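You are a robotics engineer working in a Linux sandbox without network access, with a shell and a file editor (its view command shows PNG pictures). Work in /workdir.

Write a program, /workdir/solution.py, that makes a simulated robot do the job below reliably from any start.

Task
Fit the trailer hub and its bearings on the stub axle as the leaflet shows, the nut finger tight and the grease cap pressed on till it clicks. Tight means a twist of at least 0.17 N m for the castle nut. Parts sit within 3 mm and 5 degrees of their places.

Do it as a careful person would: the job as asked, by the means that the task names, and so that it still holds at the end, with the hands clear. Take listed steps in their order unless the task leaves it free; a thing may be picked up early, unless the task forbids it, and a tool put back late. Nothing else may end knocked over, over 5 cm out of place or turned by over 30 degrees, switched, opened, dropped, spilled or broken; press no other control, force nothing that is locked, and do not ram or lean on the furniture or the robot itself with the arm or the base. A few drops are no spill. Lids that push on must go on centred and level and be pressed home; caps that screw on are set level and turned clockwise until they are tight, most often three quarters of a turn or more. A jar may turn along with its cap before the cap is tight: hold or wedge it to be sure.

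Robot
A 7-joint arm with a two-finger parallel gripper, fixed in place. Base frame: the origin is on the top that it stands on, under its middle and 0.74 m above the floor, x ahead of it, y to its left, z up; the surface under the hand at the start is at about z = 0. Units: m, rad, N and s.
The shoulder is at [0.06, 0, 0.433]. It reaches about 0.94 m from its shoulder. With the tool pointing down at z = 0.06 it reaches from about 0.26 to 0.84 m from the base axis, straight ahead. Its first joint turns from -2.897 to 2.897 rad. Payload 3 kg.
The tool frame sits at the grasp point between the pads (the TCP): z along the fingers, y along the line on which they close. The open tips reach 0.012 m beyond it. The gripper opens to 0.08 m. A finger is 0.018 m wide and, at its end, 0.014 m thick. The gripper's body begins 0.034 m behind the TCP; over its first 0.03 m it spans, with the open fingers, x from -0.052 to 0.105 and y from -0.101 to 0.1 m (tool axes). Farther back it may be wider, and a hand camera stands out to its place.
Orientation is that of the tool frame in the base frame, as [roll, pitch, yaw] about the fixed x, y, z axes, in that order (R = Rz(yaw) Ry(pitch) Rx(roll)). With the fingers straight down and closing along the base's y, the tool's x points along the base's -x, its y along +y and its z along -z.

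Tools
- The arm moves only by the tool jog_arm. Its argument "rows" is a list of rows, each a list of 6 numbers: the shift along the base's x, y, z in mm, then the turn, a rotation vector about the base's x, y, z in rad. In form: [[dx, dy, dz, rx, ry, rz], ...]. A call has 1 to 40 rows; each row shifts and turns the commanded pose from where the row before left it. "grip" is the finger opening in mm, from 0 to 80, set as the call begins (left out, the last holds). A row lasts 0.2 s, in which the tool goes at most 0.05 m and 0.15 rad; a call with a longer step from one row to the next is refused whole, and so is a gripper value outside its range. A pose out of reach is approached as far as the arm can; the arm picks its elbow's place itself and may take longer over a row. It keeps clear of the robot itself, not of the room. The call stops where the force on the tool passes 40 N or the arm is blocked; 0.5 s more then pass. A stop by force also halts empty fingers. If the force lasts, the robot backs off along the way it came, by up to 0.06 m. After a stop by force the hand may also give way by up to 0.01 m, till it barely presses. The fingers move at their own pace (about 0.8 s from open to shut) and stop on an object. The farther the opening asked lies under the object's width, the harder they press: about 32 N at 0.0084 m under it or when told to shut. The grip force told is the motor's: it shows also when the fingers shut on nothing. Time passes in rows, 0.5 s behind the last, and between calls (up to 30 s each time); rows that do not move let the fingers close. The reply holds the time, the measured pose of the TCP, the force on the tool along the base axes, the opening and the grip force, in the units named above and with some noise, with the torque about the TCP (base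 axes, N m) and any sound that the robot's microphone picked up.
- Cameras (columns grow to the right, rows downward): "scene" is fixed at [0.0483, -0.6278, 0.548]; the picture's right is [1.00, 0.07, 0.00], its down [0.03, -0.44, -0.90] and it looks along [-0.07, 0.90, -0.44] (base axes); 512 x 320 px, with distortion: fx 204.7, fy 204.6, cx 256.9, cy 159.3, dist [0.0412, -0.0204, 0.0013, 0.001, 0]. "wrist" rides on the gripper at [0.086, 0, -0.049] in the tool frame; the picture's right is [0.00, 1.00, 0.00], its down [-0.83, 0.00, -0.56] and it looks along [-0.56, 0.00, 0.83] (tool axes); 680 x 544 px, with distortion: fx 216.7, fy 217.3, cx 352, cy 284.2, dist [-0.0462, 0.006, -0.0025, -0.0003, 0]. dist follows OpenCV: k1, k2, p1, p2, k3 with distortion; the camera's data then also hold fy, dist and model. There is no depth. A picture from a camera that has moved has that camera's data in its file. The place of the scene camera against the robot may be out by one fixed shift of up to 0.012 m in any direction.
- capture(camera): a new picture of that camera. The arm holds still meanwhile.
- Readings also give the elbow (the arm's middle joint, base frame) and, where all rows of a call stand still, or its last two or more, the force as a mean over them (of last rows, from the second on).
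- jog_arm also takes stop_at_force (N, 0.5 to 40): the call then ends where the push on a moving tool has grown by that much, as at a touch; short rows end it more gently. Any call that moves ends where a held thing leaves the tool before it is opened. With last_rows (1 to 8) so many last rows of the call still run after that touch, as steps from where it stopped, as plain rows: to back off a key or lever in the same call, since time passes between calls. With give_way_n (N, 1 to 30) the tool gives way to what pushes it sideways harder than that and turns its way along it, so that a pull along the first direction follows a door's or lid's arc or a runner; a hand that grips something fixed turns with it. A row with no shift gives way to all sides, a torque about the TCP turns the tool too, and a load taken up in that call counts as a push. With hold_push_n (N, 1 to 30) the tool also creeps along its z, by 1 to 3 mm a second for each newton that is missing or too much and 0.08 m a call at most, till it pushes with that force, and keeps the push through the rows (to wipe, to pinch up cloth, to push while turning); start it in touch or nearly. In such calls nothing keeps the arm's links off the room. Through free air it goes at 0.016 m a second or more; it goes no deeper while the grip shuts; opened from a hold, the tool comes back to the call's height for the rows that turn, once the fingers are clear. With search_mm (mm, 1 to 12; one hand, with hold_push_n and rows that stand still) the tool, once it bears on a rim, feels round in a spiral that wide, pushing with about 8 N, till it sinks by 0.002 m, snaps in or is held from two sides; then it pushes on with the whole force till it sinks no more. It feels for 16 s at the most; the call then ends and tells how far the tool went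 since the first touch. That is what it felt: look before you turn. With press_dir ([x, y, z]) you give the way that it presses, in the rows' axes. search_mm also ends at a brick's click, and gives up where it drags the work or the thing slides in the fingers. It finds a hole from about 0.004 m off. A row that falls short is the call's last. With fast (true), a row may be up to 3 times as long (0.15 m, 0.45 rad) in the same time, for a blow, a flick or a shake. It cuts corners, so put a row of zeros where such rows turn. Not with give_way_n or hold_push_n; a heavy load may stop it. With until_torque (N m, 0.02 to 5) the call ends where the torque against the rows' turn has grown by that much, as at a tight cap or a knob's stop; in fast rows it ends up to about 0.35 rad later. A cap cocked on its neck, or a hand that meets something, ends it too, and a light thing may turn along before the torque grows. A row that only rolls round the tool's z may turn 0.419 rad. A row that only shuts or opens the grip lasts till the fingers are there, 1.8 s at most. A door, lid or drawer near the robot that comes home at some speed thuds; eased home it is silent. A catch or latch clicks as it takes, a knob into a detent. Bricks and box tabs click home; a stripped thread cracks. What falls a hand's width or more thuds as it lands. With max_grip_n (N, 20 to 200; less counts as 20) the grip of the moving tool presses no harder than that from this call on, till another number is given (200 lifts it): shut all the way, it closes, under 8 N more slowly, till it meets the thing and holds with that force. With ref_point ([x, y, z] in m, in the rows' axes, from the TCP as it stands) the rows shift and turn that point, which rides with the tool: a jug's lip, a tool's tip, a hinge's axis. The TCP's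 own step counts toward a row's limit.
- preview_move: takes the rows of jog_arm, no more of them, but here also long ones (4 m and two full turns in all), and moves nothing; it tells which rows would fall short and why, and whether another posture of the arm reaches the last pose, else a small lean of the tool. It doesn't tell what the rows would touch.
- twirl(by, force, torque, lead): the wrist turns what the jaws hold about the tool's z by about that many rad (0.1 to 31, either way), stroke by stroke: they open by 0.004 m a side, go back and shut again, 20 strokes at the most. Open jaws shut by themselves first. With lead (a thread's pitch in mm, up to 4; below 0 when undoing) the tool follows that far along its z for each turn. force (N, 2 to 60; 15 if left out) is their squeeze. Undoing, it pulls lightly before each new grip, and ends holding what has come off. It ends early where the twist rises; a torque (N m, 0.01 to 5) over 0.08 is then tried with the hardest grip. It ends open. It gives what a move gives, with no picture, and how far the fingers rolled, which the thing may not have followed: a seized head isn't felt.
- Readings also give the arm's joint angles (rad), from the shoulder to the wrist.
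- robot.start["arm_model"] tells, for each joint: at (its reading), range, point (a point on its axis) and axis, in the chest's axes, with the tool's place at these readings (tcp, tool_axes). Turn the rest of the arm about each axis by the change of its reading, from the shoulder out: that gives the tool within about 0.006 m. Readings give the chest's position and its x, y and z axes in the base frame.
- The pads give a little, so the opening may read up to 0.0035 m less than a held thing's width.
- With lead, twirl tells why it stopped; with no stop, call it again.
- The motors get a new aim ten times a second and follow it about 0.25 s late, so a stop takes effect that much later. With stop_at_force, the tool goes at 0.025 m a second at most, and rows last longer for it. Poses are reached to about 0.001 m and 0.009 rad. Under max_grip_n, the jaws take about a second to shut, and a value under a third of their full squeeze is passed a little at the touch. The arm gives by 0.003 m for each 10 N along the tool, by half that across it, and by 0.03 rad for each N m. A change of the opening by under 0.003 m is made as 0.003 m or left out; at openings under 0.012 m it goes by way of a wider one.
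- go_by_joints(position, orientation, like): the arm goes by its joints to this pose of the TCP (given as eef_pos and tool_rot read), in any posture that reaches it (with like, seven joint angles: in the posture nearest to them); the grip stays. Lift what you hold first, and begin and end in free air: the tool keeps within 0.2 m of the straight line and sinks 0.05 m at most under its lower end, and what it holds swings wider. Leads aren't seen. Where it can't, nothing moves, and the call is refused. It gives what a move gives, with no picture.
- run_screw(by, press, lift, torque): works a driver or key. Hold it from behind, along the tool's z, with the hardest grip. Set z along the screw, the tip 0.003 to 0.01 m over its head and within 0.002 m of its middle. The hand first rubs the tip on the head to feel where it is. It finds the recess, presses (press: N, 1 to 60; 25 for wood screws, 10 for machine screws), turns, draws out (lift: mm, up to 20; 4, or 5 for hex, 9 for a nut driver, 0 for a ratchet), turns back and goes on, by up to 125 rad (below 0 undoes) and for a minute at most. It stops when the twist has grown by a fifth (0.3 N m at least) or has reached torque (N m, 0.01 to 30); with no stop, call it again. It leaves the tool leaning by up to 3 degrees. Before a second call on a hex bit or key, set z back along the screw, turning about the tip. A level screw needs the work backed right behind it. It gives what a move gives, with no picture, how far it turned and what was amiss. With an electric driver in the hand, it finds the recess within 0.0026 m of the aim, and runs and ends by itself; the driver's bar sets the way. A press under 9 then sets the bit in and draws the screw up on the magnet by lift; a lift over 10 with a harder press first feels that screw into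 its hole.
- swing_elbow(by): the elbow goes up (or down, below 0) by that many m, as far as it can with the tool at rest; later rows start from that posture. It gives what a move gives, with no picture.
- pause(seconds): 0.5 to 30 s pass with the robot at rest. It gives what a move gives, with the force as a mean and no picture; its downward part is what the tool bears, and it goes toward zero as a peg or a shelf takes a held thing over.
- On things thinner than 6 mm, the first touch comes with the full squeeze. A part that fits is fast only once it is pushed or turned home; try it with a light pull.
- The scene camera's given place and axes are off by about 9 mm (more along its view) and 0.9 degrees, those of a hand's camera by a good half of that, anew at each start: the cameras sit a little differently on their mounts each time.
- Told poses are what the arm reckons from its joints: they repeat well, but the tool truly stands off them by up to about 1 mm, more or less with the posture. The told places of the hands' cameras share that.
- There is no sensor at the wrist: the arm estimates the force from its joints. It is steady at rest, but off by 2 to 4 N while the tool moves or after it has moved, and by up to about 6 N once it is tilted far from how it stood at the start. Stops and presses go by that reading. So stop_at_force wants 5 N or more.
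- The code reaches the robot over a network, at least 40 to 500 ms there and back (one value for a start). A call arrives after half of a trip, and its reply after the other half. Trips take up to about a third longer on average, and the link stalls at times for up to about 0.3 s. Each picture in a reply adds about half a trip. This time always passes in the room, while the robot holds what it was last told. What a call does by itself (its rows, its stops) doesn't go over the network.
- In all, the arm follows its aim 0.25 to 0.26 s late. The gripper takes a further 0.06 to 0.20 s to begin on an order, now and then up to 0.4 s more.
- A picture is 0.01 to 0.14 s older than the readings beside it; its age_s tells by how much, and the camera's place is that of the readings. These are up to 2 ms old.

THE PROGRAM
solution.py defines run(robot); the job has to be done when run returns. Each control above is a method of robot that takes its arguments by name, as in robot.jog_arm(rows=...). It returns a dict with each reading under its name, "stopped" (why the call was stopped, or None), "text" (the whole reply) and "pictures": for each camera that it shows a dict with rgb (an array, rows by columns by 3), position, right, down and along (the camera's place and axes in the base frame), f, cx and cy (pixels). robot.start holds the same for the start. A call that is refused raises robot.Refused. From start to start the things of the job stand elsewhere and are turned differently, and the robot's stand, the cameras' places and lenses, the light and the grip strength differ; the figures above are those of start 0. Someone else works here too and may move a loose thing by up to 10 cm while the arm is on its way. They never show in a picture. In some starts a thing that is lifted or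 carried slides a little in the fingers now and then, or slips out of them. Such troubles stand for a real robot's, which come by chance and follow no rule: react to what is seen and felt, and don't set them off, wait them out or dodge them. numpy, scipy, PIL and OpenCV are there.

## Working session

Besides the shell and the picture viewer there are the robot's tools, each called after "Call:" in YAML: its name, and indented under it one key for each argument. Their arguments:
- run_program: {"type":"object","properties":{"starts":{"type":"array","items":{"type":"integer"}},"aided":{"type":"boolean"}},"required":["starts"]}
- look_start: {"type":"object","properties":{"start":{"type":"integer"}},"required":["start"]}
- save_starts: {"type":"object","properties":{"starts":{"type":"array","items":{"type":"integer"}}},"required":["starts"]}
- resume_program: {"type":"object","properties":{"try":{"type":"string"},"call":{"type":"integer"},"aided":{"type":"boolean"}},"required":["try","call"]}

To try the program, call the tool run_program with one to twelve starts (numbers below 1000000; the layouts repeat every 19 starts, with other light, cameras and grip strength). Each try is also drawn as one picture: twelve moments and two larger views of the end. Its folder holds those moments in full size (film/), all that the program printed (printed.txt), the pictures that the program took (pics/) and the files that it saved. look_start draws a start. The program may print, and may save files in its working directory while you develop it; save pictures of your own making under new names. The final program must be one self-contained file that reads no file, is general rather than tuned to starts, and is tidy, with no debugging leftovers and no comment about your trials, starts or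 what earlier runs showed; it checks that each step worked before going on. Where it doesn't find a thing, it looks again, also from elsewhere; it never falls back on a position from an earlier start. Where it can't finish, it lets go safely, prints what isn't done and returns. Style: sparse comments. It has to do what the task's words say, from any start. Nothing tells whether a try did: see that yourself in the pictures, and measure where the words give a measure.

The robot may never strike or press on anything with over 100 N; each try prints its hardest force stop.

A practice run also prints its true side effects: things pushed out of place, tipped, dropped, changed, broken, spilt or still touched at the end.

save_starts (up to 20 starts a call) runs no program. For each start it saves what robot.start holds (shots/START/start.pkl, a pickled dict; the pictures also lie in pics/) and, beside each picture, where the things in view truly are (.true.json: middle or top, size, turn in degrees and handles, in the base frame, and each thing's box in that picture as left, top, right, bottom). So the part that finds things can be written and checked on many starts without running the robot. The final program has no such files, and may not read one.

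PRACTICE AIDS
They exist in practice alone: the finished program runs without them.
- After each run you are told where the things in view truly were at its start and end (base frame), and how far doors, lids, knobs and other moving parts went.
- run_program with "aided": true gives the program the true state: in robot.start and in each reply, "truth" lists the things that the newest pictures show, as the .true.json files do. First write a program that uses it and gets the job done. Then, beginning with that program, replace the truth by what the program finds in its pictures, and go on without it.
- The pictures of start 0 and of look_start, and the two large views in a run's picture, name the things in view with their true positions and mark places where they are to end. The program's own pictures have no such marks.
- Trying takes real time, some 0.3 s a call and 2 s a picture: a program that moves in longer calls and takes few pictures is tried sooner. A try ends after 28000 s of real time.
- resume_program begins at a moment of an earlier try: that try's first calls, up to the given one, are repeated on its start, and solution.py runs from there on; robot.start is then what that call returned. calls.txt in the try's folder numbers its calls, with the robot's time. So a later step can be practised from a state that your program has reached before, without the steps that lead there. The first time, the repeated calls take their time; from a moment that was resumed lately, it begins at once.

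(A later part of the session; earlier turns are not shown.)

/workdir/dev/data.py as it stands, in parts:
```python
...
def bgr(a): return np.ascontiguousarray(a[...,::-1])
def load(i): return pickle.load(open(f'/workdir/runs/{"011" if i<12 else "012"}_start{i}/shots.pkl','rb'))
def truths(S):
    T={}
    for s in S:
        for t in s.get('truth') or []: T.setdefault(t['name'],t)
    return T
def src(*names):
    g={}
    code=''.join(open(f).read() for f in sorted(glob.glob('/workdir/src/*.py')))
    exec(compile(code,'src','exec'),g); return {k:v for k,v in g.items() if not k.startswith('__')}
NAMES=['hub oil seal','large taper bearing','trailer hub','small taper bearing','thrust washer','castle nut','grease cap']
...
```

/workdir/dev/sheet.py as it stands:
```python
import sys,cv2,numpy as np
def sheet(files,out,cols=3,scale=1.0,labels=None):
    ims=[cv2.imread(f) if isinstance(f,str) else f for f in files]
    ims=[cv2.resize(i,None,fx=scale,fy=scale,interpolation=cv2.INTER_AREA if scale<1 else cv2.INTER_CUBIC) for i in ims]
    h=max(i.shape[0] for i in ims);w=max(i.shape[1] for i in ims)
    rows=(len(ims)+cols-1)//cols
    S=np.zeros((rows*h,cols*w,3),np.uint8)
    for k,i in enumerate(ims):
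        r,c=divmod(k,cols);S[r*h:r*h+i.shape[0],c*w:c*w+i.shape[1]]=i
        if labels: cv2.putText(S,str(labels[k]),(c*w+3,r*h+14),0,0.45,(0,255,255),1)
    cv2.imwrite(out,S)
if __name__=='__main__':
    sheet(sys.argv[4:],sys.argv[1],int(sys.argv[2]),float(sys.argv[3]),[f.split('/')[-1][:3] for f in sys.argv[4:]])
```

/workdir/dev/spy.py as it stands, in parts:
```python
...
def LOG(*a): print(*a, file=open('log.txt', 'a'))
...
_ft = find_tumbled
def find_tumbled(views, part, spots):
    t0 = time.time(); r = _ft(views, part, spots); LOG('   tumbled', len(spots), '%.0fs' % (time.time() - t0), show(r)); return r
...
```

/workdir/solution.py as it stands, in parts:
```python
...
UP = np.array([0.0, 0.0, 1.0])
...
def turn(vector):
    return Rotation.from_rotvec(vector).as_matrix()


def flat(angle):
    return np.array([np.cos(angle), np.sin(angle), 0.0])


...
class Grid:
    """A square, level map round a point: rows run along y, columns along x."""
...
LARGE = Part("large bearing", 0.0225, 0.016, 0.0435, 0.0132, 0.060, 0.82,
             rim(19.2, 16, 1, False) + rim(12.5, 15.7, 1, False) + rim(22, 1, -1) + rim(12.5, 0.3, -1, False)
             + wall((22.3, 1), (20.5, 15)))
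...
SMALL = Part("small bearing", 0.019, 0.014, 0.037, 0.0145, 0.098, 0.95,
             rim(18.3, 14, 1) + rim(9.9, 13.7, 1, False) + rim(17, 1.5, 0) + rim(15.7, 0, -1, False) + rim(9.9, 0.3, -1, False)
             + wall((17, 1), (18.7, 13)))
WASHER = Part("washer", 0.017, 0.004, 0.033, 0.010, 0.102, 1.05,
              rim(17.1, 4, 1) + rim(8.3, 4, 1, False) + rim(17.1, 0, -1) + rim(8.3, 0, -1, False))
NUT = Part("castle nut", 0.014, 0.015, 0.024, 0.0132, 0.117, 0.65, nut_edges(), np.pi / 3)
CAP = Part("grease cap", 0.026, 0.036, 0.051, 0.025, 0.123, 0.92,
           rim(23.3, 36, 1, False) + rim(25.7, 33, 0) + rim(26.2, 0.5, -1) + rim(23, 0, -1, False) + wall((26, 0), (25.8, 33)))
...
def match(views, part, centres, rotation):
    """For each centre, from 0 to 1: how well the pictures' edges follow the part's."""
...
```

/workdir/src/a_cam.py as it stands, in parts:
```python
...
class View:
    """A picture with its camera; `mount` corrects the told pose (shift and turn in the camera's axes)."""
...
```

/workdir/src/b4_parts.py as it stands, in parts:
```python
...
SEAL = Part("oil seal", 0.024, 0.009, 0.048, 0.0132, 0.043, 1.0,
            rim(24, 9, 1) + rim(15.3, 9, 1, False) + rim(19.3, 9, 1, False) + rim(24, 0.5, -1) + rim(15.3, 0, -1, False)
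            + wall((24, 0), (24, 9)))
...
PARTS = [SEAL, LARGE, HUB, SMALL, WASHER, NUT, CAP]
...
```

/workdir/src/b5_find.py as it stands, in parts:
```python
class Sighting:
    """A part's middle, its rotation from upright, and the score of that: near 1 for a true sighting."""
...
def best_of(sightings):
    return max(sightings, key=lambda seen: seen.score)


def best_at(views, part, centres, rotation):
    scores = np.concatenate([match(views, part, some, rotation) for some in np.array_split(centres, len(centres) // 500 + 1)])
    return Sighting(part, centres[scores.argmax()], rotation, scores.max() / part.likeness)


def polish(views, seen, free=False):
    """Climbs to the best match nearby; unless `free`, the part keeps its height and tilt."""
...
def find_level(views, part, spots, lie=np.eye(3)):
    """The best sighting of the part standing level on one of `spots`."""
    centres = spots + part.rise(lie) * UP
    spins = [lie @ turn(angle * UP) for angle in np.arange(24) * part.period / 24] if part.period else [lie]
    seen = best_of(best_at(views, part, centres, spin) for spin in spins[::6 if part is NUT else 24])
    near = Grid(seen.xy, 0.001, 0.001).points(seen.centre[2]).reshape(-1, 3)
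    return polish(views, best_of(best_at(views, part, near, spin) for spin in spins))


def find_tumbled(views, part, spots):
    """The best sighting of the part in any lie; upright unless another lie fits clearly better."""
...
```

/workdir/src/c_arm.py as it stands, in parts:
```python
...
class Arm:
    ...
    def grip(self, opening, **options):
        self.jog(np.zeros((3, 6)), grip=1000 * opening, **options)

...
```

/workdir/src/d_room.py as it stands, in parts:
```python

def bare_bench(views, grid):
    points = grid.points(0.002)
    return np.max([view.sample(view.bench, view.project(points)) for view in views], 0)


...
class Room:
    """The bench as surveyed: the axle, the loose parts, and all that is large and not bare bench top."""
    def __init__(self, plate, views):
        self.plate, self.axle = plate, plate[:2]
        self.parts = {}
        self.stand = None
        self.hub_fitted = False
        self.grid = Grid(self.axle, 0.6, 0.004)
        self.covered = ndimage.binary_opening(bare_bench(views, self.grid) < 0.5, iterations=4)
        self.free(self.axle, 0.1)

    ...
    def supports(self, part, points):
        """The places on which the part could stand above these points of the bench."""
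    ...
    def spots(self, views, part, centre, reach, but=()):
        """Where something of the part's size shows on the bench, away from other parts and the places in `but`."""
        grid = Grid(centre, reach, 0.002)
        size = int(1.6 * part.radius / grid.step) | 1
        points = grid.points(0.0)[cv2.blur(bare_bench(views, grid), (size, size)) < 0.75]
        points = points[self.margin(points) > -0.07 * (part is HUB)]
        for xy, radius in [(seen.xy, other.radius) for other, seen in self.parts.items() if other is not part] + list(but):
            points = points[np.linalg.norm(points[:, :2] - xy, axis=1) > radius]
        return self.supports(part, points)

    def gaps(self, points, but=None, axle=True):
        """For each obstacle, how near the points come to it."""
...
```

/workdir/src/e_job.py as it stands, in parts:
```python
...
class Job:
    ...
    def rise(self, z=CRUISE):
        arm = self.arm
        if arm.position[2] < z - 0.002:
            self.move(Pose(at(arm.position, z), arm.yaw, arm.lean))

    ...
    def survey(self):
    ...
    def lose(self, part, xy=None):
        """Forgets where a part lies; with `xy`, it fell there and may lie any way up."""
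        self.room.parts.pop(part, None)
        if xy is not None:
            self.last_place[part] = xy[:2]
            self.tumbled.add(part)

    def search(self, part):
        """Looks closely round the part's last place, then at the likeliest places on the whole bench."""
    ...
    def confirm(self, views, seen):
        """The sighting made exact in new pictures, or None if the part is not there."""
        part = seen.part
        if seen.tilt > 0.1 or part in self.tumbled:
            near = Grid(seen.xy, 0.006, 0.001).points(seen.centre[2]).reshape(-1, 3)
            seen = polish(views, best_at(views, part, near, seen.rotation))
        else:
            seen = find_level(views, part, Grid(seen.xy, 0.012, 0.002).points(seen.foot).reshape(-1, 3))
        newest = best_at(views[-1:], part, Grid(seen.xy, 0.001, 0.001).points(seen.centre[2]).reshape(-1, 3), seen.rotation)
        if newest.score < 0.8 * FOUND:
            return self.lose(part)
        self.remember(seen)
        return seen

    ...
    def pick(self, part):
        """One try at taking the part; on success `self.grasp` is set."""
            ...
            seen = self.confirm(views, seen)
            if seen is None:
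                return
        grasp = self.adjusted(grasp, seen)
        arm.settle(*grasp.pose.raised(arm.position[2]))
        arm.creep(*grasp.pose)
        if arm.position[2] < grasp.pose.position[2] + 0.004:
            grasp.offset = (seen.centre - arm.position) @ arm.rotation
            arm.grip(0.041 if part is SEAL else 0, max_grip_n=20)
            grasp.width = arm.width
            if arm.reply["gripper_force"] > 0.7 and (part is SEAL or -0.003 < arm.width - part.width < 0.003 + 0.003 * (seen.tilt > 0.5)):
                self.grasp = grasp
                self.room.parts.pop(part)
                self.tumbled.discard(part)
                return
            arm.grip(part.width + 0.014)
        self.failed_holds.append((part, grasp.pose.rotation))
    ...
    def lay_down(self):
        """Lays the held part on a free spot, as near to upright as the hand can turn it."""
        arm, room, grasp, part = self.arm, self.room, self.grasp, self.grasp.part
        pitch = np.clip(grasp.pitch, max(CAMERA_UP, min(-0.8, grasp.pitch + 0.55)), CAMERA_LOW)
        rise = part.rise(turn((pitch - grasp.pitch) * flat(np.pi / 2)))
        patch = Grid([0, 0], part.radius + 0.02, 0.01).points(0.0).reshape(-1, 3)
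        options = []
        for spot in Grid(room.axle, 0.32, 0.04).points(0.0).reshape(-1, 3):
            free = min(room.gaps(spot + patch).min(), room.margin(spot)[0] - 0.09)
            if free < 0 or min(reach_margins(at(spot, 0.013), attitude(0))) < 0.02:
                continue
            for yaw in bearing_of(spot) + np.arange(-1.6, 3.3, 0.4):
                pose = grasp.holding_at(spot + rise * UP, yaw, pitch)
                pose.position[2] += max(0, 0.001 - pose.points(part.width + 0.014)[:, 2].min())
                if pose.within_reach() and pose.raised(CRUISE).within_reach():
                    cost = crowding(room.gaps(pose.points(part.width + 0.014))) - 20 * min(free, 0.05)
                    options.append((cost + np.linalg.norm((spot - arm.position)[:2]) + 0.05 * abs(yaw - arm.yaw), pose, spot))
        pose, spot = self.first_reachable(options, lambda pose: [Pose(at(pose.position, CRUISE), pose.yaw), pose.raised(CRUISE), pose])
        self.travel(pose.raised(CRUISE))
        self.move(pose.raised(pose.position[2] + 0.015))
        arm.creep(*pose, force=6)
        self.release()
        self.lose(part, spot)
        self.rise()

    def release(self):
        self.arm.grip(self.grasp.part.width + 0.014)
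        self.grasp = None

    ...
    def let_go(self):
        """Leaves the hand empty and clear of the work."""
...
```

Call:
run_program:
  starts: [53,54,55,56]
  aided: true

```text
start 53: the program ran to its end; ended at 811 s after 312 calls; force stops 0; side effects: none; picture: runs/026_start53/film.png
truly, at the start (base frame, m): hub oil seal middle [0.437, -0.207, 0.005], turned 104.0 degrees; large taper bearing middle [0.524, -0.199, 0.008], turned -119.0 degrees; trailer hub middle [0.058, -0.304, 0.03], turned -165.0 degrees; small taper bearing middle [0.617, -0.276, 0.007], turned 176.0 degrees; thrust washer middle [0.498, -0.3, 0.018], turned 180.0 degrees; castle nut middle [0.452, -0.339, 0.008], turned 105.0 degrees; grease cap middle [0.36, -0.379, 0.018], turned -103.0 degrees
truly, at the end (base frame, m): trailer hub middle [0.3, -0.235, 0.065], turned -165.0 degrees; grease cap middle [0.3, -0.235, 0.105], turned -103.0 degrees; hub leaflet middle [0.319, -0.577, 0.133], turned 179.0 degrees
Done: the hub is fitted, the nut is tight and the cap is on.

start 54: the program ran to its end; ended at 710 s after 261 calls; force stops 1, the hardest at 40 N; side effects: none; picture: runs/026_start54/film.png
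truly, at the start (base frame, m): hub oil seal middle [0.687, 0.128, 0.005], turned 117.0 degrees; large taper bearing middle [0.704, 0.329, 0.008], turned -176.0 degrees; trailer hub middle [0.294, -0.007, 0.03], turned -20.0 degrees; small taper bearing middle [0.586, 0.285, 0.007], turned 33.0 degrees; thrust washer middle [0.635, 0.211, 0.018], turned -135.0 degrees; castle nut middle [0.559, 0.207, 0.008], turned -171.0 degrees; grease cap middle [0.488, -0.008, 0.018], turned 84.0 degrees; hub leaflet middle [0.649, -0.144, 0.133], turned -132.0 degrees
truly, at the end (base frame, m): trailer hub middle [0.449, 0.117, 0.065], turned -19.0 degrees; grease cap middle [0.449, 0.117, 0.105], turned 84.0 degrees; hub leaflet middle [0.649, -0.144, 0.133], turned -132.0 degrees
Done: the hub is fitted, the nut is tight and the cap is on.

start 55: the program ran to its end; ended at 629 s after 236 calls; force stops 0; side effects: none; picture: runs/026_start55/film.png
truly, at the start (base frame, m): hub oil seal middle [0.603, 0.345, 0.005], turned -141.0 degrees; large taper bearing middle [0.448, 0.336, 0.008], turned -10.0 degrees; trailer hub middle [0.335, 0.093, 0.03], turned -121.0 degrees; small taper bearing middle [0.565, 0.037, 0.007], turned -72.0 degrees; thrust washer middle [0.706, 0.281, 0.018], turned -135.0 degrees; castle nut middle [0.442, 0.444, 0.008], turned -113.0 degrees; grease cap middle [0.638, 0.109, 0.018], turned 11.0 degrees; hub leaflet middle [0.78, -0.032, 0.133], turned -135.0 degrees
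truly, at the end (base frame, m): trailer hub middle [0.52, 0.187, 0.065], turned -121.0 degrees; grease cap middle [0.52, 0.187, 0.105], turned 22.0 degrees; hub leaflet middle [0.78, -0.032, 0.133], turned -135.0 degrees
Done: the hub is fitted, the nut is tight and the cap is on.

start 56: the program crashed; ended at 927 s after 324 calls; force stops 1, the hardest at 40 N; side effects: none; picture: runs/026_start56/film.png
truly, at the start (base frame, m): hub oil seal middle [0.478, -0.056, 0.005], turned 128.0 degrees; large taper bearing middle [0.689, -0.376, 0.008], turned -50.0 degrees; trailer hub middle [0.24, -0.14, 0.03], turned 93.0 degrees; small taper bearing middle [0.646, -0.174, 0.007], turned -128.0 degrees; thrust washer middle [0.648, -0.3, 0.018], turned 180.0 degrees; castle nut middle [0.355, -0.116, 0.008], turned 148.0 degrees; grease cap middle [0.241, -0.276, 0.018], turned 1.0 degrees
truly, at the end (base frame, m): trailer hub middle [0.45, -0.235, 0.065], turned 93.0 degrees; small taper bearing middle [0.45, -0.235, 0.091], turned -130.0 degrees; thrust washer middle [0.449, -0.235, 0.1], turned 139.0 degrees; castle nut middle [0.45, -0.235, 0.109], turned 142.0 degrees; grease cap middle [0.303, -0.037, 0.026], turned -115.0 degrees; hub leaflet middle [0.442, -0.549, 0.133], turned -179.0 degrees
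Traceback (most recent call last):
  File "solution.py", line 1094, in run
    try: main(JOB)
         ~~~~^^^^^
  File "solution.py", line 1097, in main
    def main(job): job.run()
                   ~~~~~~~^^
  File "solution.py", line 1021, in run
    self.fit(self.waiting[0])
    ~~~~~~~~^^^^^^^^^^^^^^^^^
  File "solution.py", line 1066, in g
    r = f(self, *a, **k); text = after(self, r, *a)
  File "solution.py", line 977, in fit
    self.pick(part)
    ~~~~~~~~~^^^^^^
  File "solution.py", line 1066, in g
    r = f(self, *a, **k); text = after(self, r, *a)
  File "solution.py", line 814, in pick
    self.search(part)
    ~~~~~~~~~~~^^^^^^
  File "solution.py", line 1066, in g
    r = f(self, *a, **k); text = after(self, r, *a)
  File "solution.py", line 754, in search
    seen = find(views, part, room.spots(views, part, place, 0.04 if attempt else 0.125))
  File "solution.py", line 1083, in find_tumbled
    t0 = time.time(); r = _ft(views, part, spots); LOG('   tumbled', len(spots), '%.0fs' % (time.time() - t0), show(r)); return r
                          ~~~^^^^^^^^^^^^^^^^^^^^
  File "solution.py", line 360, in find_tumbled
    seen = find_level(views, part, spots)
  File "solution.py", line 353, in find_level
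    seen = best_of(best_at(views, part, centres, spin) for spin in spins[::6 if part is NUT else 24])
  File "solution.py", line 327, in best_of
    return max(sightings, key=lambda seen: seen.score)
  File "solution.py", line 353, in <genexpr>
    seen = best_of(best_at(views, part, centres, spin) for spin in spins[::6 if part is NUT else 24])
                   ~~~~~~~^^^^^^^^^^^^^^^^^^^^^^^^^^^^
  File "solution.py", line 331, in best_at
    scores = np.concatenate([match(views, part, some, rotation) for some in np.array_split(centres, len(centres) // 500 + 1)])
                             ~~~~~^^^^^^^^^^^^^^^^^^^^^^^^^^^^^
  File "solution.py", line 309, in match
    field = view.sample(view.edges, uv)
  File "solution.py", line 82, in sample
    uv = uv.astype(np.float32).reshape(-1, shape[-1], 2)
ValueError: cannot reshape array of size 0 into shape (0,2)
```

```bash
cd /workdir; for s in 53 54 55 56; do echo == $s; grep -v "^    [a-z]" runs/026_start$s/log.txt | grep -v "^  File\|^     " | cut -c1-170; done
```

```text
== 53
34 sweep [ 0.3   -0.234  0.156] 0.15
34 survey [ 0.2993 -0.2344  1.5684] [-1.8 -1.9  6.9  4.3  2.   3.7] 
70 confirm None
70 pick FAILED oil seal
92 sweep [ 0.436 -0.206  0.155] 0.15
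92 search oil seal sc 1.02 tilt 0 at [0.426, -0.302, 0.004] err [-1.2, -0.2, -0.5] true tilt 0
101 confirm oil seal sc 1.01 tilt 0 at [0.426, -0.302, 0.004] err [-0.7, 0.3, -0.5] true tilt 0
112 pick oil seal width 0.0413 force 1.4 offset [0.3 0.1 8.7]
133 thread_on foot 0.0682 force [0.3, 0.2, -1.0]
168 press_home oil seal proud 0.1
168 fit [2.1, 1.6, 1.5, 1.6, 21.7, 21.5, 0.0]
177 confirm large bearing sc 0.97 tilt 0 at [0.523, -0.198, 0.008] err [-0.7, 1.3, 0.0] true tilt 0
190 pick large bearing width 0.0445 force 17.0 offset [-0.1  0.6  4.7]
213 thread_on foot 0.0672 force [0.4, 1.0, 1.1]
244 press_home large bearing proud 0.3
252 confirm hub sc 1.33 tilt 0 at [0.058, -0.303, 0.03] err [-0.2, 1.1, 0.0] true tilt 0
266 pick hub width 0.0519 force 20.0 offset [-0.7  0.3 22.1]
300 thread_on foot 0.0351 force [-1.5, -0.1, -6.7]
320 press_home hub proud 0.3
329 confirm small bearing sc 0.91 tilt 0 at [0.616, -0.276, 0.007] err [-0.7, 0.3, 0.0] true tilt 0
342 pick small bearing width 0.0371 force 18.5 offset [ 0.3 -0.3  6.9]
  ! 344.4 stopped in row 7: the held thing left the tool; the commanded pose is now the measured one [ 0.616 -0.276  0.143] 0.0082
  ~ 344.4 thud
370 sweep [ 0.616 -0.276  0.155] 0.15
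   tumbled 389 2s small bearing sc 1.05 tilt 0 at [0.618, -0.28, 0.007] err [-0.8, -0.1, 0.0] true tilt 0
370 search small bearing sc 1.05 tilt 0 at [0.618, -0.28, 0.007] err [-0.8, -0.1, 0.0] true tilt 0
378 confirm small bearing sc 0.95 tilt 0 at [0.619, -0.28, 0.007] err [-0.3, -0.1, 0.0] true tilt 0
392 pick small bearing width 0.0371 force 17.3 offset [0.5 0.6 6.9]
  ! 393.8 stopped in row 4: the held thing left the tool; the commanded pose is now the measured one [ 0.618 -0.28   0.098] 0.0066
412 sweep [ 0.618 -0.28   0.155] 0.15
   tumbled 374 2s small bearing sc 1.02 tilt 0 at [0.616, -0.288, 0.007] err [-0.6, 0.4, 0.0] true tilt 0
412 search small bearing sc 1.02 tilt 0 at [0.616, -0.288, 0.007] err [-0.6, 0.4, 0.0] true tilt 0
425 confirm small bearing sc 0.96 tilt 0 at [0.617, -0.288, 0.007] err [-0.4, 0.4, 0.0] true tilt 0
439 pick small bearing width 0.0371 force 18.8 offset [-0.3  0.1  7.4]
   creep thread_on False [ 0.7 -0.1 20.8] 0.1072 [-1.6, -0.5, 0.0]
456 thread_on foot 0.0928 force [-1.6, -0.5, 0.0]
479 press_home small bearing proud 0.2
486 confirm washer sc 1.03 tilt 0 at [0.497, -0.3, 0.018] err [-0.7, 0.1, 0.0] true tilt 0
496 pick washer width 0.0328 force 19.0 offset [-0.7 -0.1  7.1]
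   creep thread_on False [ 0.1 -0.  15. ] 0.1101 [-0.8, 0.9, 1.3]
510 thread_on foot 0.1010 force [-0.8, 0.9, 1.3]
528 press_home washer proud -0.1
539 confirm castle nut sc 1.09 tilt 0 at [0.452, -0.338, 0.008] err [-0.4, 0.8, -0.5] true tilt 0
554 pick castle nut width 0.0238 force 18.9 offset [ 0.3 -0.8  4.9]
   creep thread_on False [ 0.5 -1.5 21.3] 0.1237 [2.1, -1.3, 0.6]
566 thread_on foot 0.1113 force [2.1, -1.3, 0.6]
  twirl None 19.373 0.119
  twirl None 15.708 0.1153
  twirl the twist at the wrist rose to 2.356 0.1144
  twirl the twist at the wrist rose to 0.017 0.1143
748 press_home castle nut proud 0.0
754 confirm grease cap sc 1.08 tilt 0 at [0.359, -0.378, 0.018] err [-0.9, 0.6, 0.0] true tilt 0
770 pick grease cap width 0.0511 force 19.3 offset [ 0.5 -0.3  7. ]
   creep thread_on False [ 0.3 -0.1 12.9] 0.1129 [1.1, 0.5, 3.1]
791 thread_on foot 0.0879 force [1.1, 0.5, 3.1]
  ~ 807.0 snap
809 press_home grease cap proud 0.4
== 54
31 sweep [0.448 0.117 0.155] 0.15
31 survey [0.448  0.1176 0.7789] [-0.   2.1  0.7 12.3  4.8 -9.2] 
56 confirm oil seal sc 1.04 tilt 0 at [0.686, 0.13, 0.004] err [-1.0, 1.8, -0.5] true tilt 0
67 pick oil seal width 0.0397 force 2.5 offset [ 0.  -0.4  8.3]
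92 thread_on foot 0.0678 force [1.0, -0.4, 1.4]
123 press 5.3
134 press 2.8
166 press_home oil seal proud -0.2
166 fit [2.3, 2.9, 2.7, 2.7, 3.0, 3.0, 18.2, 18.1, 0.1]
172 confirm large bearing sc 1.06 tilt 0 at [0.702, 0.331, 0.008] err [-1.7, 1.6, 0.0] true tilt 0
186 pick large bearing width 0.0442 force 18.8 offset [0.6 0.1 4.3]
208 thread_on foot 0.0683 force [1.5, -0.5, 0.4]
239 press_home large bearing proud -0.2
239 plan_grasp gap 0.064 yaw -0.33 pitch -0.17 lean 0.17
243 plan_grasp gap 0.064 yaw -0.34 pitch -0.17 lean 0.17
249 confirm hub sc 1.33 tilt 0 at [0.293, -0.006, 0.03] err [-1.5, 0.8, 0.0] true tilt 0
267 pick hub width 0.052 force 20.9 offset [ 1.3  0.  24.5]
298 thread_on foot 0.0348 force [0.7, 0.0, -5.9]
  ! 310.4 stopped in row 14: the force on the tool passed its limit at 40 N (the readings are from after the stop); the  [0.449 0.117 0.107] 0.0338
317 press_home hub proud 0.0
326 confirm small bearing sc 1.00 tilt 0 at [0.584, 0.286, 0.007] err [-1.7, 0.8, 0.0] true tilt 0
337 pick small bearing width 0.037 force 19.8 offset [ 0.2 -0.3  7.2]
   creep thread_on False [ 0.1 -0.3 21. ] 0.1072 [0.3, -1.0, 1.5]
354 thread_on foot 0.0930 force [0.3, -1.0, 1.5]
376 press_home small bearing proud -0.1
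384 confirm washer sc 1.01 tilt 0 at [0.633, 0.212, 0.018] err [-1.7, 0.8, 0.0] true tilt 0
396 pick washer width 0.0331 force 19.2 offset [-0.3  0.2  6.5]
   creep thread_on False [-0.3  0.6 15.5] 0.11 [0.2, -0.3, 2.6]
411 thread_on foot 0.1015 force [0.2, -0.3, 2.6]
428 press_home washer proud 0.1
441 confirm castle nut sc 1.16 tilt 0 at [0.558, 0.208, 0.008] err [-1.5, 1.3, -0.5] true tilt 0
455 pick castle nut width 0.0237 force 19.9 offset [-0.1  0.4  5. ]
   creep thread_on False [ 0.3 -0.5 20.8] 0.1233 [0.2, 0.1, 0.9]
466 thread_on foot 0.1108 force [0.2, 0.1, 0.9]
  twirl None 21.118 0.1167
  twirl None 16.057 0.1143
  twirl the twist at the wrist rose to 0.209 0.1143
  twirl the twist at the wrist rose to 0.017 0.114
646 press_home castle nut proud 0.0
654 confirm grease cap sc 0.97 tilt 0 at [0.488, -0.006, 0.018] err [-0.5, 1.6, 0.0] true tilt 0
672 pick grease cap width 0.0514 force 20.4 offset [-0.1  0.4  5.6]
   creep thread_on False [ 0.3  0.7 12.7] 0.1113 [0.8, -0.9, 2.1]
690 thread_on foot 0.0877 force [0.8, -0.9, 2.1]
  ~ 706.1 snap
708 press_home grease cap proud 0.5
== 55
28 sweep [0.519 0.187 0.154] 0.15
28 survey [0.5191 0.1869 0.7855] [-2.8 -2.3 -2.7  2.7  1.1  2.3] 
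51 confirm oil seal sc 1.03 tilt 0 at [0.602, 0.344, 0.004] err [-0.9, -0.6, -0.5] true tilt 0
61 pick oil seal width 0.04 force 2.5 offset [ 0.1 -0.1  8.5]
83 thread_on foot 0.0673 force [1.3, -0.1, -1.5]
116 press_home oil seal proud 0.0
116 fit [2.8, 2.5, 3.0, 3.0, 3.4, 20.0, 20.0, 0.1]
121 confirm large bearing sc 0.87 tilt 0 at [0.447, 0.335, 0.008] err [-1.2, -1.3, 0.0] true tilt 0
136 pick large bearing width 0.0436 force 18.8 offset [0.2 0.2 5.1]
157 thread_on foot 0.0675 force [0.7, -0.9, -2.3]
186 press_home large bearing proud 0.2
192 confirm hub sc 1.12 tilt 0 at [0.335, 0.092, 0.03] err [-0.4, -0.6, 0.0] true tilt 0
206 pick hub width 0.0518 force 20.9 offset [-0.3  0.1 21.4]
237 thread_on foot 0.0346 force [-0.2, 0.7, -6.5]
254 press_home hub proud 0.2
261 confirm small bearing sc 0.91 tilt 0 at [0.565, 0.037, 0.007] err [-0.2, -0.1, 0.0] true tilt 0
274 pick small bearing width 0.0364 force 18.9 offset [ 0.1 -0.4  7. ]
   creep thread_on False [ 0.9  0.4 21. ] 0.107 [0.5, -0.6, 1.5]
288 thread_on foot 0.0930 force [0.5, -0.6, 1.5]
308 press_home small bearing proud 0.0
313 confirm washer sc 0.97 tilt 0 at [0.705, 0.282, 0.018] err [-0.7, 0.7, 0.0] true tilt 0
323 pick washer width 0.0324 force 19.3 offset [-0.   0.7  7.2]
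   creep thread_on False [ 0.3  0.4 14.9] 0.1101 [1.0, -0.3, -0.1]
337 thread_on foot 0.1009 force [1.0, -0.3, -0.1]
354 press_home washer proud 0.0
361 confirm castle nut sc 1.08 tilt 0 at [0.443, 0.443, 0.007] err [0.6, -0.6, -0.5] true tilt 0
375 pick castle nut width 0.0238 force 20.1 offset [ 0.  -0.3  5.6]
   creep thread_on False [ 0.6  0.2 21.3] 0.1244 [1.0, 0.7, -0.7]
387 thread_on foot 0.1113 force [1.0, 0.7, -0.7]
  twirl None 19.548 0.12
  twirl None 15.708 0.1166
  twirl the twist at the wrist rose to 2.356 0.1156
  twirl the twist at the wrist rose to 0.017 0.1155
568 press_home castle nut proud 0.0
575 confirm grease cap sc 1.04 tilt 0 at [0.638, 0.109, 0.018] err [-0.4, -0.3, 0.0] true tilt 0
591 pick grease cap width 0.0515 force 19.5 offset [-0.2 -0.1  6.4]
   creep thread_on False [ 0.7  0.1 13.2] 0.1126 [-1.1, 0.8, 0.1]
610 thread_on foot 0.0882 force [-1.1, 0.8, 0.1]
  ~ 625.4 snap
627 press_home grease cap proud 0.4
== 56
34 sweep [ 0.45  -0.233  0.155] 0.15
34 survey [ 0.4497 -0.2341  1.5751] [ 0.9 -0.3 -8.4  3.5 -7.9 14.5] 
61 confirm oil seal sc 1.05 tilt 0 at [0.478, -0.055, 0.004] err [-0.1, 0.7, -0.5] true tilt 0
75 pick oil seal width 0.0415 force 2.5 offset [-0.1  0.2  8.5]
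99 thread_on foot 0.0673 force [0.6, 1.5, 0.9]
136 press_home oil seal proud -0.2
136 fit [1.5, 1.5, 1.4, 1.9, 2.0, 16.7, 16.4, 0.2]
146 confirm large bearing sc 1.11 tilt 0 at [0.688, -0.375, 0.008] err [-1.1, 1.2, 0.0] true tilt 0
159 pick large bearing width 0.0445 force 16.3 offset [-0.3  0.5  5.2]
183 thread_on foot 0.0667 force [0.6, 2.4, 0.0]
214 press_home large bearing proud -0.1
214 plan_grasp gap 0.037 yaw 0.71 pitch -0.35 lean 0.35
219 plan_grasp gap 0.037 yaw 0.71 pitch -0.35 lean 0.35
223 confirm hub sc 1.30 tilt 0 at [0.24, -0.139, 0.03] err [-0.3, 0.9, 0.0] true tilt 0
238 pick hub width 0.052 force 15.9 offset [ 0.1 -0.3 21.6]
270 thread_on foot 0.0415 force [0.3, 0.8, -5.7]
293 press_home hub proud 0.0
302 confirm small bearing sc 0.98 tilt 0 at [0.645, -0.173, 0.007] err [-0.6, 0.9, 0.0] true tilt 0
317 pick small bearing width 0.0364 force 16.3 offset [-0.1 -0.6  7.2]
   creep thread_on False [ 0.3 -0.7 20.8] 0.107 [0.4, 1.0, 0.6]
335 thread_on foot 0.0928 force [0.4, 1.0, 0.6]
  ! 353.9 stopped in row 6: the force on the tool passed its limit at 40 N (the readings are from after the stop); the c [ 0.45  -0.234  0.11 ] 0.0224
357 press_home small bearing proud -0.1
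364 confirm washer sc 0.93 tilt 0 at [0.648, -0.299, 0.018] err [-0.1, 1.2, 0.0] true tilt 0
374 pick washer width 0.0326 force 16.8 offset [0.1 0.4 7.5]
   creep thread_on False [ 0.9 -0.3 14.4] 0.1099 [-1.1, 2.3, 0.6]
389 thread_on foot 0.1004 force [-1.1, 2.3, 0.6]
407 press_home washer proud -0.2
417 confirm castle nut sc 1.11 tilt 0 at [0.355, -0.116, 0.008] err [-0.1, 0.2, -0.5] true tilt 0
430 pick castle nut width 0.0238 force 16.1 offset [ 0.1 -0.1  5.1]
   creep thread_on False [-0.3 -0.4 20.5] 0.1231 [-0.1, 1.0, 0.5]
441 thread_on foot 0.1105 force [-0.1, 1.0, 0.5]
  twirl None 17.628 0.1185
  twirl None 15.708 0.1141
  twirl the twist at the wrist rose to 3.648 0.1142
  twirl the twist at the wrist rose to 0.017 0.114
637 press_home castle nut proud -0.3
644 confirm grease cap sc 1.09 tilt 0 at [0.241, -0.275, 0.018] err [-0.3, 1.2, 0.0] true tilt 0
662 pick grease cap width 0.0503 force 17.8 offset [-0.2  0.6  6.8]
  ! 666.7 stopped in row 6: the held thing left the tool; the commanded pose is now the measured one [ 0.372 -0.25   0.161] 0.0173
  ~ 666.7 thud
690 sweep [ 0.372 -0.25   0.156] 0.15
   tumbled 6242 6s grease cap sc 0.55 tilt 85 at [0.449, -0.284, 0.035] err [146.0, -246.8, 9.2] true tilt 91
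716 sweep [ 0.45  -0.234  0.285] 0.28
   tumbled 15246 16s grease cap sc 0.92 tilt 85 at [0.302, -0.037, 0.027] err [-0.8, 0.4, 1.5] true tilt 91
748 sweep [ 0.354 -0.106  0.155] 0.15
   tumbled 152 1s grease cap sc 0.37 tilt 0 at [0.302, -0.036, 0.018] err [-0.8, 0.9, -8.0] true tilt 91
770 sweep [ 0.389 -0.13   0.284] 0.28
   tumbled 15377 17s grease cap sc 0.55 tilt 90 at [0.784, 0.092, 0.029] err [480.7, 128.9, 3.5] true tilt 91
807 sweep [ 0.684 -0.005  0.155] 0.15
   tumbled 164 1s grease cap sc 0.04 tilt 0 at [0.813, 0.093, 0.018] err [510.2, 129.9, -8.0] true tilt 91
830 sweep [ 0.391 -0.339  0.286] 0.28
   tumbled 17509 18s grease cap sc 0.55 tilt 101 at [0.291, -0.003, 0.033] err [-11.8, 33.9, 7.5] true tilt 91
867 sweep [ 0.354 -0.095  0.155] 0.15
   tumbled 210 1s grease cap sc 0.53 tilt 6 at [0.302, -0.033, 0.027] err [-0.8, 4.4, 1.3] true tilt 91
889 sweep [ 0.569 -0.232  0.285] 0.28
   tumbled 17939 19s grease cap sc 0.73 tilt 90 at [0.184, -0.497, 0.02] err [-118.6, -460.3, -6.3] true tilt 91
926 sweep [ 0.331 -0.352  0.156] 0.15
Traceback (most recent call last):
ValueError: cannot reshape array of size 0 into shape (0,2)
```

```bash
cd /workdir && cat > dev/shots.py <<'EOF'
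import sys; sys.path.insert(0,'/workdir/dev')
from data import *
S=pickle.load(open(f'/workdir/runs/{sys.argv[1]}/shots.pkl','rb'))
t0,t1=float(sys.argv[2]),float(sys.argv[3]); sc=float(sys.argv[4]) if len(sys.argv)>4 else 0.7
ss=[s for s in S if t0<=s['t']<=t1]
sheet([bgr(s['rgb'][:440]) for s in ss],'/workdir/dev/o.png',min(len(ss),2 if sc>0.6 else 4),sc,['%.0f'%s['t'] for s in ss])
EOF
python dev/shots.py 026_start56 735 749
```

```text
(no output)
```

View /workdir/dev/o.png

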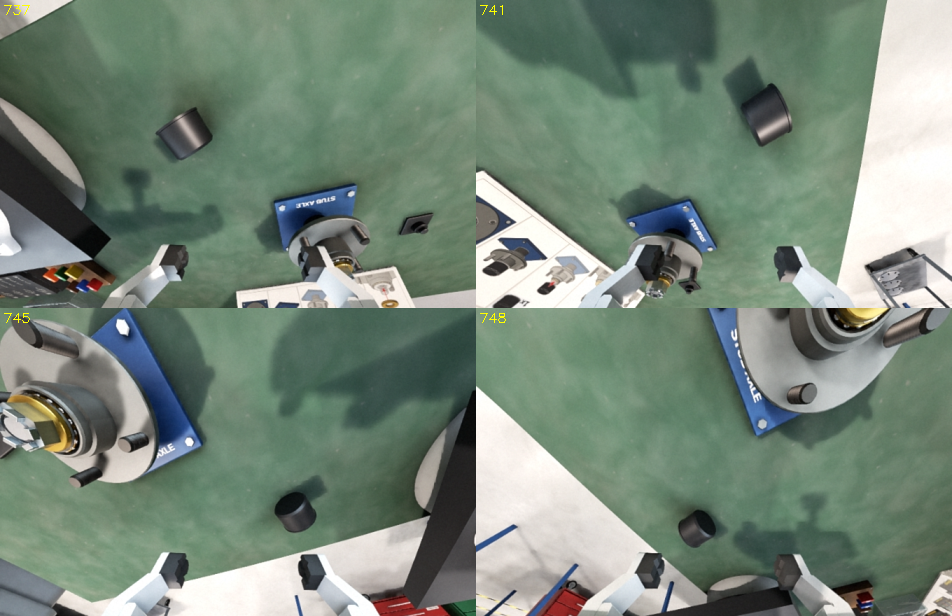

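```bash
cd /workdir && python - <<'EOF'
p='/workdir/src/d_room.py'
s=open(p).read()
s=s.replace('''def bare_bench(views, grid):
    points = grid.points(0.002)
''','''def bare_bench(views, grid, z):
    points = grid.points(z)
''')
s=s.replace("bare_bench(views, self.grid) < 0.5","bare_bench(views, self.grid, 0.0) < 0.5")
s=s.replace('''        points = grid.points(0.0)[cv2.blur(bare_bench(views, grid), (size, size)) < 0.75]
''','''        bare = np.min([cv2.blur(bare_bench(views, grid, z), (size, size)) for z in (part.height / 2, min(part.radius, 0.026))], 0)
        points = grid.points(0.0)[bare < 0.7]
''')
open(p,'w').write(s)
p='/workdir/src/b5_find.py'
s=open(p).read()
s=s.replace('''def best_at(views, part, centres, rotation):
''','''def best_at(views, part, centres, rotation):
    if not len(centres):
        return Sighting(part, np.zeros(3), rotation, 0.0)
''')
open(p,'w').write(s)
p='/workdir/src/e_job.py'
s=open(p).read()
s=s.replace("arm.grip(0.041 if part is SEAL else 0, max_grip_n=20)","arm.grip(0.041, max_grip_n=35) if part is SEAL else arm.grip(0, max_grip_n=20)")
open(p,'w').write(s)
EOF
cat > dev/t_hunt.py <<'EOF'
import sys,time; sys.path.insert(0,'/workdir/dev')
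from data import *
globals().update(src())
P=dict(zip(NAMES,PARTS))
for r in sys.argv[1:]:
    S=pickle.load(open(f'/workdir/runs/{r}/shots.pkl','rb')); mount,plate=S[-1]['mount'],S[-1]['plate']
    room=Room(plate,[View(s,mount) for s in S[:4]]); room.hub_fitted=True
    R=[s for s in S[8:] if s['tag']=='views_round']
    for k in range(0,len(R),4):
        ss=R[k:k+4]; V=[View(s,mount) for s in ss]; part=P[ss[0]['part']]; t=truths(ss).get(ss[0]['part']); t0=time.time()
        high=ss[0]['p'][2]>0.2
        sp=room.spots(V,part,room.axle,0.5) if high else room.spots(V,part,ss[0]['p'],0.125)
        s=find_tumbled(V,part,sp)
        print(r,ss[0]['t'],'high' if high else 'low',len(sp),'%.2f tilt %.0f'%(s.score,np.degrees(s.tilt)),t and (((s.centre-t['centre'])*1000).round(1),t['tilt']),'%.0fs'%(time.time()-t0))
EOF
python dev/t_hunt.py 026_start56
```

```text
026_start56 678.6 low 5816 0.56 tilt 85 (array([ 147.7, -246.5,    5.2]), 91) 6s
026_start56 704.0 high 24963 1.05 tilt 92 (array([-1.1,  0.7,  0.5]), 91) 29s
026_start56 736.9 low 2796 0.94 tilt 92 (array([-0.6,  1.4, -0. ]), 91) 3s
026_start56 758.5 high 25066 0.50 tilt 0 (array([-2.8,  7.7, -8. ]), 91) 32s
026_start56 795.7 low 625 0.06 tilt 0 (array([396.3, 138.7,  -8. ]), 91) 2s
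026_start56 818.2 high 28085 1.09 tilt 92 (array([-1.1,  0.7,  0.7]), 91) 34s
026_start56 855.7 low 2569 0.53 tilt 6 (array([-0.9,  4.5,  1.3]), 91) 3s
026_start56 877.1 high 28252 1.00 tilt 92 (array([-1.1, -0.1,  0.7]), 91) 34s
026_start56 914.6 low 2671 0.50 tilt 88 (array([ 113.2, -241. ,   63.7]), 91) 4s
```

```bash
cd /workdir && python - <<'EOF'
p='/workdir/src/b5_find.py'
s=open(p).read()
s=s.replace('''def best_at(views, part, centres, rotation):
    if not len(centres):
        return Sighting(part, np.zeros(3), rotation, 0.0)
    scores = np.concatenate([match(views, part, some, rotation) for some in np.array_split(centres, len(centres) // 500 + 1)])
    return Sighting(part, centres[scores.argmax()], rotation, scores.max() / part.likeness)
''','''def scores_at(views, part, centres, rotation):
    batches = np.array_split(centres, len(centres) // 500 + 1)
    return np.concatenate([match(views, part, batch, rotation) for batch in batches]) / part.likeness


def best_at(views, part, centres, rotation):
    scores = scores_at(views, part, centres, rotation)
    return Sighting(part, centres[scores.argmax()], rotation, scores.max())


def patch(xy, z, half, step):
    return Grid(xy, half, step).points(z).reshape(-1, 3)
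''')
s=s.replace("near = Grid(seen.xy, 0.001, 0.001).points(seen.centre[2]).reshape(-1, 3)","near = patch(seen.xy, seen.centre[2], 0.001, 0.001)")
s=s[:s.index("def find_tumbled")]+'''OVER = turn(np.pi * flat(0))


def on_side(count):
    return [turn(heading * UP) @ turn(np.pi / 2 * flat(np.pi / 2)) for heading in np.arange(count) * 2 * np.pi / count]


def find_lie(views, part, spots):
    """The best sighting of the part near one place, in any lie: upright unless another fits clearly better."""
    upright = find_level(views, part, spots)
    level = find_level(views, part, spots, OVER)
    level = level if level.score > upright.score + 0.03 else upright
    leaning = [turn(0.4 * flat(heading)) @ lie for heading in np.arange(8) * np.pi / 4 for lie in (np.eye(3), OVER)]
    starts = [best_at(views, part, spots + part.rise(lie) * UP, lie) for lie in on_side(24) + leaning]
    starts.sort(key=lambda start: -start.score)
    other = best_of(polish(views, start, free=True) for start in [level] + starts[:3])
    differs = other.rotation[:, 2] @ level.rotation[:, 2] < np.cos(0.12) or np.linalg.norm(other.centre - level.centre) > 0.003
    seen = other if differs and other.score > level.score + 0.1 else level
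    if part in (SEAL, WASHER) and seen.tilt > np.pi / 2:
        return Sighting(part, seen.centre, seen.rotation @ OVER, seen.score)
    return seen


def find_tumbled(views, part, spots):
    """The best sighting of the part in any lie, tried at the likeliest of `spots`."""
    lies = [np.eye(3), OVER] + on_side(12)[:7 if len(spots) > 8000 else 12]
    rough = np.max([scores_at(views, part, spots + part.rise(lie) * UP, lie) for lie in lies], 0)
    sightings = []
    for _ in range(6):
        offsets = np.abs(spots - spots[rough.argmax()])
        sightings.append(find_lie(views, part, spots[(offsets[:, :2].max(1) < 0.011) & (offsets[:, 2] < 0.02)]))
        rough[offsets.max(1) < 0.015] = -1
        if sightings[-1].score > 0.9:
            break
    return best_of(sightings)
'''
open(p,'w').write(s)
p='/workdir/src/d_room.py'
s=open(p).read()
s=s.replace('''        return self.supports(part, points)

''','''        return self.supports(part, points if len(points) > 20 else patch(centre, 0.0, 0.03, 0.002))

''')
open(p,'w').write(s)
p='/workdir/src/e_job.py'
s=open(p).read()
s=s.replace("near = Grid(seen.xy, 0.006, 0.001).points(seen.centre[2]).reshape(-1, 3)\n            seen = polish(views, best_at(views, part, near, seen.rotation))","seen = polish(views, best_at(views, part, patch(seen.xy, seen.centre[2], 0.006, 0.001), seen.rotation))")
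s=s.replace("Grid(seen.xy, 0.012, 0.002).points(seen.foot).reshape(-1, 3)","patch(seen.xy, seen.foot, 0.012, 0.002)")
s=s.replace("Grid(seen.xy, 0.001, 0.001).points(seen.centre[2]).reshape(-1, 3)","patch(seen.xy, seen.centre[2], 0.001, 0.001)")
s=s.replace("        patch = Grid([0, 0], part.radius + 0.02, 0.01).points(0.0).reshape(-1, 3)\n","")
s=s.replace("Grid(room.axle, 0.32, 0.04).points(0.0).reshape(-1, 3)","patch(room.axle, 0.0, 0.32, 0.04)")
s=s.replace("room.gaps(spot + patch)","room.gaps(patch(spot, 0.0, part.radius + 0.02, 0.01))")
open(p,'w').write(s)
EOF
python dev/t_hunt.py 026_start56
cat > dev/e13.py <<'EOF'

def main(job):
    job.survey()
    start = job.robot.start
    order = [LARGE, SMALL, NUT, CAP]
    for part in order:
        job.waiting = [part]
        for goal in (OVER, np.eye(3)):
            LOG('== goal', part.name, goal[2, 2])
            def plan(seen, f=Job.plan_grasp, goal=goal):
                return f(job, Sighting(part, seen.centre, seen.rotation @ goal, seen.score))
            job.plan_grasp = plan
            for k in range(4):
                if part not in job.room.parts: job.search(part)
                if (job.room.parts[part].rotation @ goal)[2, 2] > 0.95: break
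                job.pick(part)
                if job.grasp is None: continue
                try: job.lay_down()
                except Dropped: job.release(); job.lose(part, job.arm.position)
    job.let_go()
EOF
cat src/*.py dev/spy.py dev/e13.py > solution.py
```

```text
026_start56 678.6 low 5816 0.56 tilt 85 (array([ 147.7, -246.5,    5.2]), 91) 10s
026_start56 704.0 high 24963 1.05 tilt 92 (array([-1.3,  0.9, -0. ]), 91) 20s
026_start56 736.9 low 2796 0.94 tilt 92 (array([-0.6,  1.4, -0. ]), 91) 4s
026_start56 758.5 high 25066 0.85 tilt 92 (array([-0.6,  0.9,  0.5]), 91) 23s
026_start56 795.7 low 625 0.04 tilt 0 (array([391.3, 129.7,  -8. ]), 91) 4s
026_start56 818.2 high 28085 1.09 tilt 92 (array([-1.3,  0.9,  0.5]), 91) 20s
026_start56 855.7 low 2569 0.98 tilt 92 (array([-0.7,  1.7, -0. ]), 91) 3s
026_start56 877.1 high 28252 1.00 tilt 92 (array([-1.1, -0.1,  0.7]), 91) 21s
026_start56 914.6 low 2671 0.52 tilt 95 (array([ 105.4, -210. ,   65.2]), 91) 7s
```

Call:
run_program:
  starts: [55,57]
  aided: true

```text
start 55: the program ran to its end; ended at 1101 s after 536 calls; force stops 0; side effects: none; picture: runs/027_start55/film.png
truly, at the start (base frame, m): hub oil seal middle [0.603, 0.345, 0.005], turned -141.0 degrees; large taper bearing middle [0.448, 0.336, 0.008], turned -10.0 degrees; trailer hub middle [0.335, 0.093, 0.03], turned -121.0 degrees; small taper bearing middle [0.565, 0.037, 0.007], turned -72.0 degrees; thrust washer middle [0.706, 0.281, 0.018], turned -135.0 degrees; castle nut middle [0.442, 0.444, 0.008], turned -113.0 degrees; grease cap middle [0.638, 0.109, 0.018], turned 11.0 degrees; hub leaflet middle [0.78, -0.032, 0.133], turned -135.0 degrees
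truly, at the end (base frame, m):

start 57: the program crashed; ended at 782 s after 348 calls; force stops 0; side effects: none; picture: runs/027_start57/film.png
truly, at the start (base frame, m): hub oil seal middle [0.353, 0.057, 0.005], turned 88.0 degrees; large taper bearing middle [0.541, 0.377, 0.008], turned -127.0 degrees; trailer hub middle [0.313, -0.081, 0.03], turned 121.0 degrees; small taper bearing middle [0.585, 0.269, 0.007], turned -119.0 degrees; thrust washer middle [0.635, 0.211, 0.018], turned -135.0 degrees; castle nut middle [0.442, 0.253, 0.008], turned 60.0 degrees; grease cap middle [0.705, 0.323, 0.018], turned -92.0 degrees; hub leaflet middle [0.693, -0.012, 0.133], turned -131.0 degrees
truly, at the end (base frame, m): hub oil seal middle [0.353, 0.057, 0.005], turned 88.0 degrees; large taper bearing middle [0.659, 0.449, 0.008], turned -48.0 degrees; trailer hub middle [0.313, -0.081, 0.03], turned 121.0 degrees; small taper bearing middle [0.633, 0.437, 0.016], turned -42.0 degrees; thrust washer middle [0.635, 0.211, 0.018], turned -135.0 degrees; castle nut middle [0.442, 0.253, 0.008], turned 60.0 degrees; grease cap middle [0.705, 0.323, 0.018], turned -92.0 degrees; hub leaflet middle [0.693, -0.012, 0.133], turned -131.0 degrees
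Traceback (most recent call last):
  File "solution.py", line 1116, in run
    try: main(JOB)
         ~~~~^^^^^
  File "solution.py", line 1135, in main
    job.pick(part)
    ~~~~~~~~^^^^^^
  File "solution.py", line 1088, in g
    r = f(self, *a, **k); text = after(self, r, *a)
  File "solution.py", line 840, in pick
    grasp, gap = self.plan_grasp(seen)
                 ~~~~~~~~~~~~~~~^^^^^^
  File "solution.py", line 1130, in plan
    return f(job, Sighting(part, seen.centre, seen.rotation @ goal, seen.score))
  File "solution.py", line 1088, in g
    r = f(self, *a, **k); text = after(self, r, *a)
  File "solution.py", line 828, in plan_grasp
    pose, pitch, gap = self.first_reachable(options, lambda pose: [pose.raised(CRUISE), pose])
                       ~~~~~~~~~~~~~~~~~~~~^^^^^^^^^^^^^^^^^^^^^^^^^^^^^^^^^^^^^^^^^^^^^^^^^^^
  File "solution.py", line 675, in first_reachable
    raise Trouble("no pose within the arm's reach")
<run_path>.Trouble: no pose within the arm's reach
```

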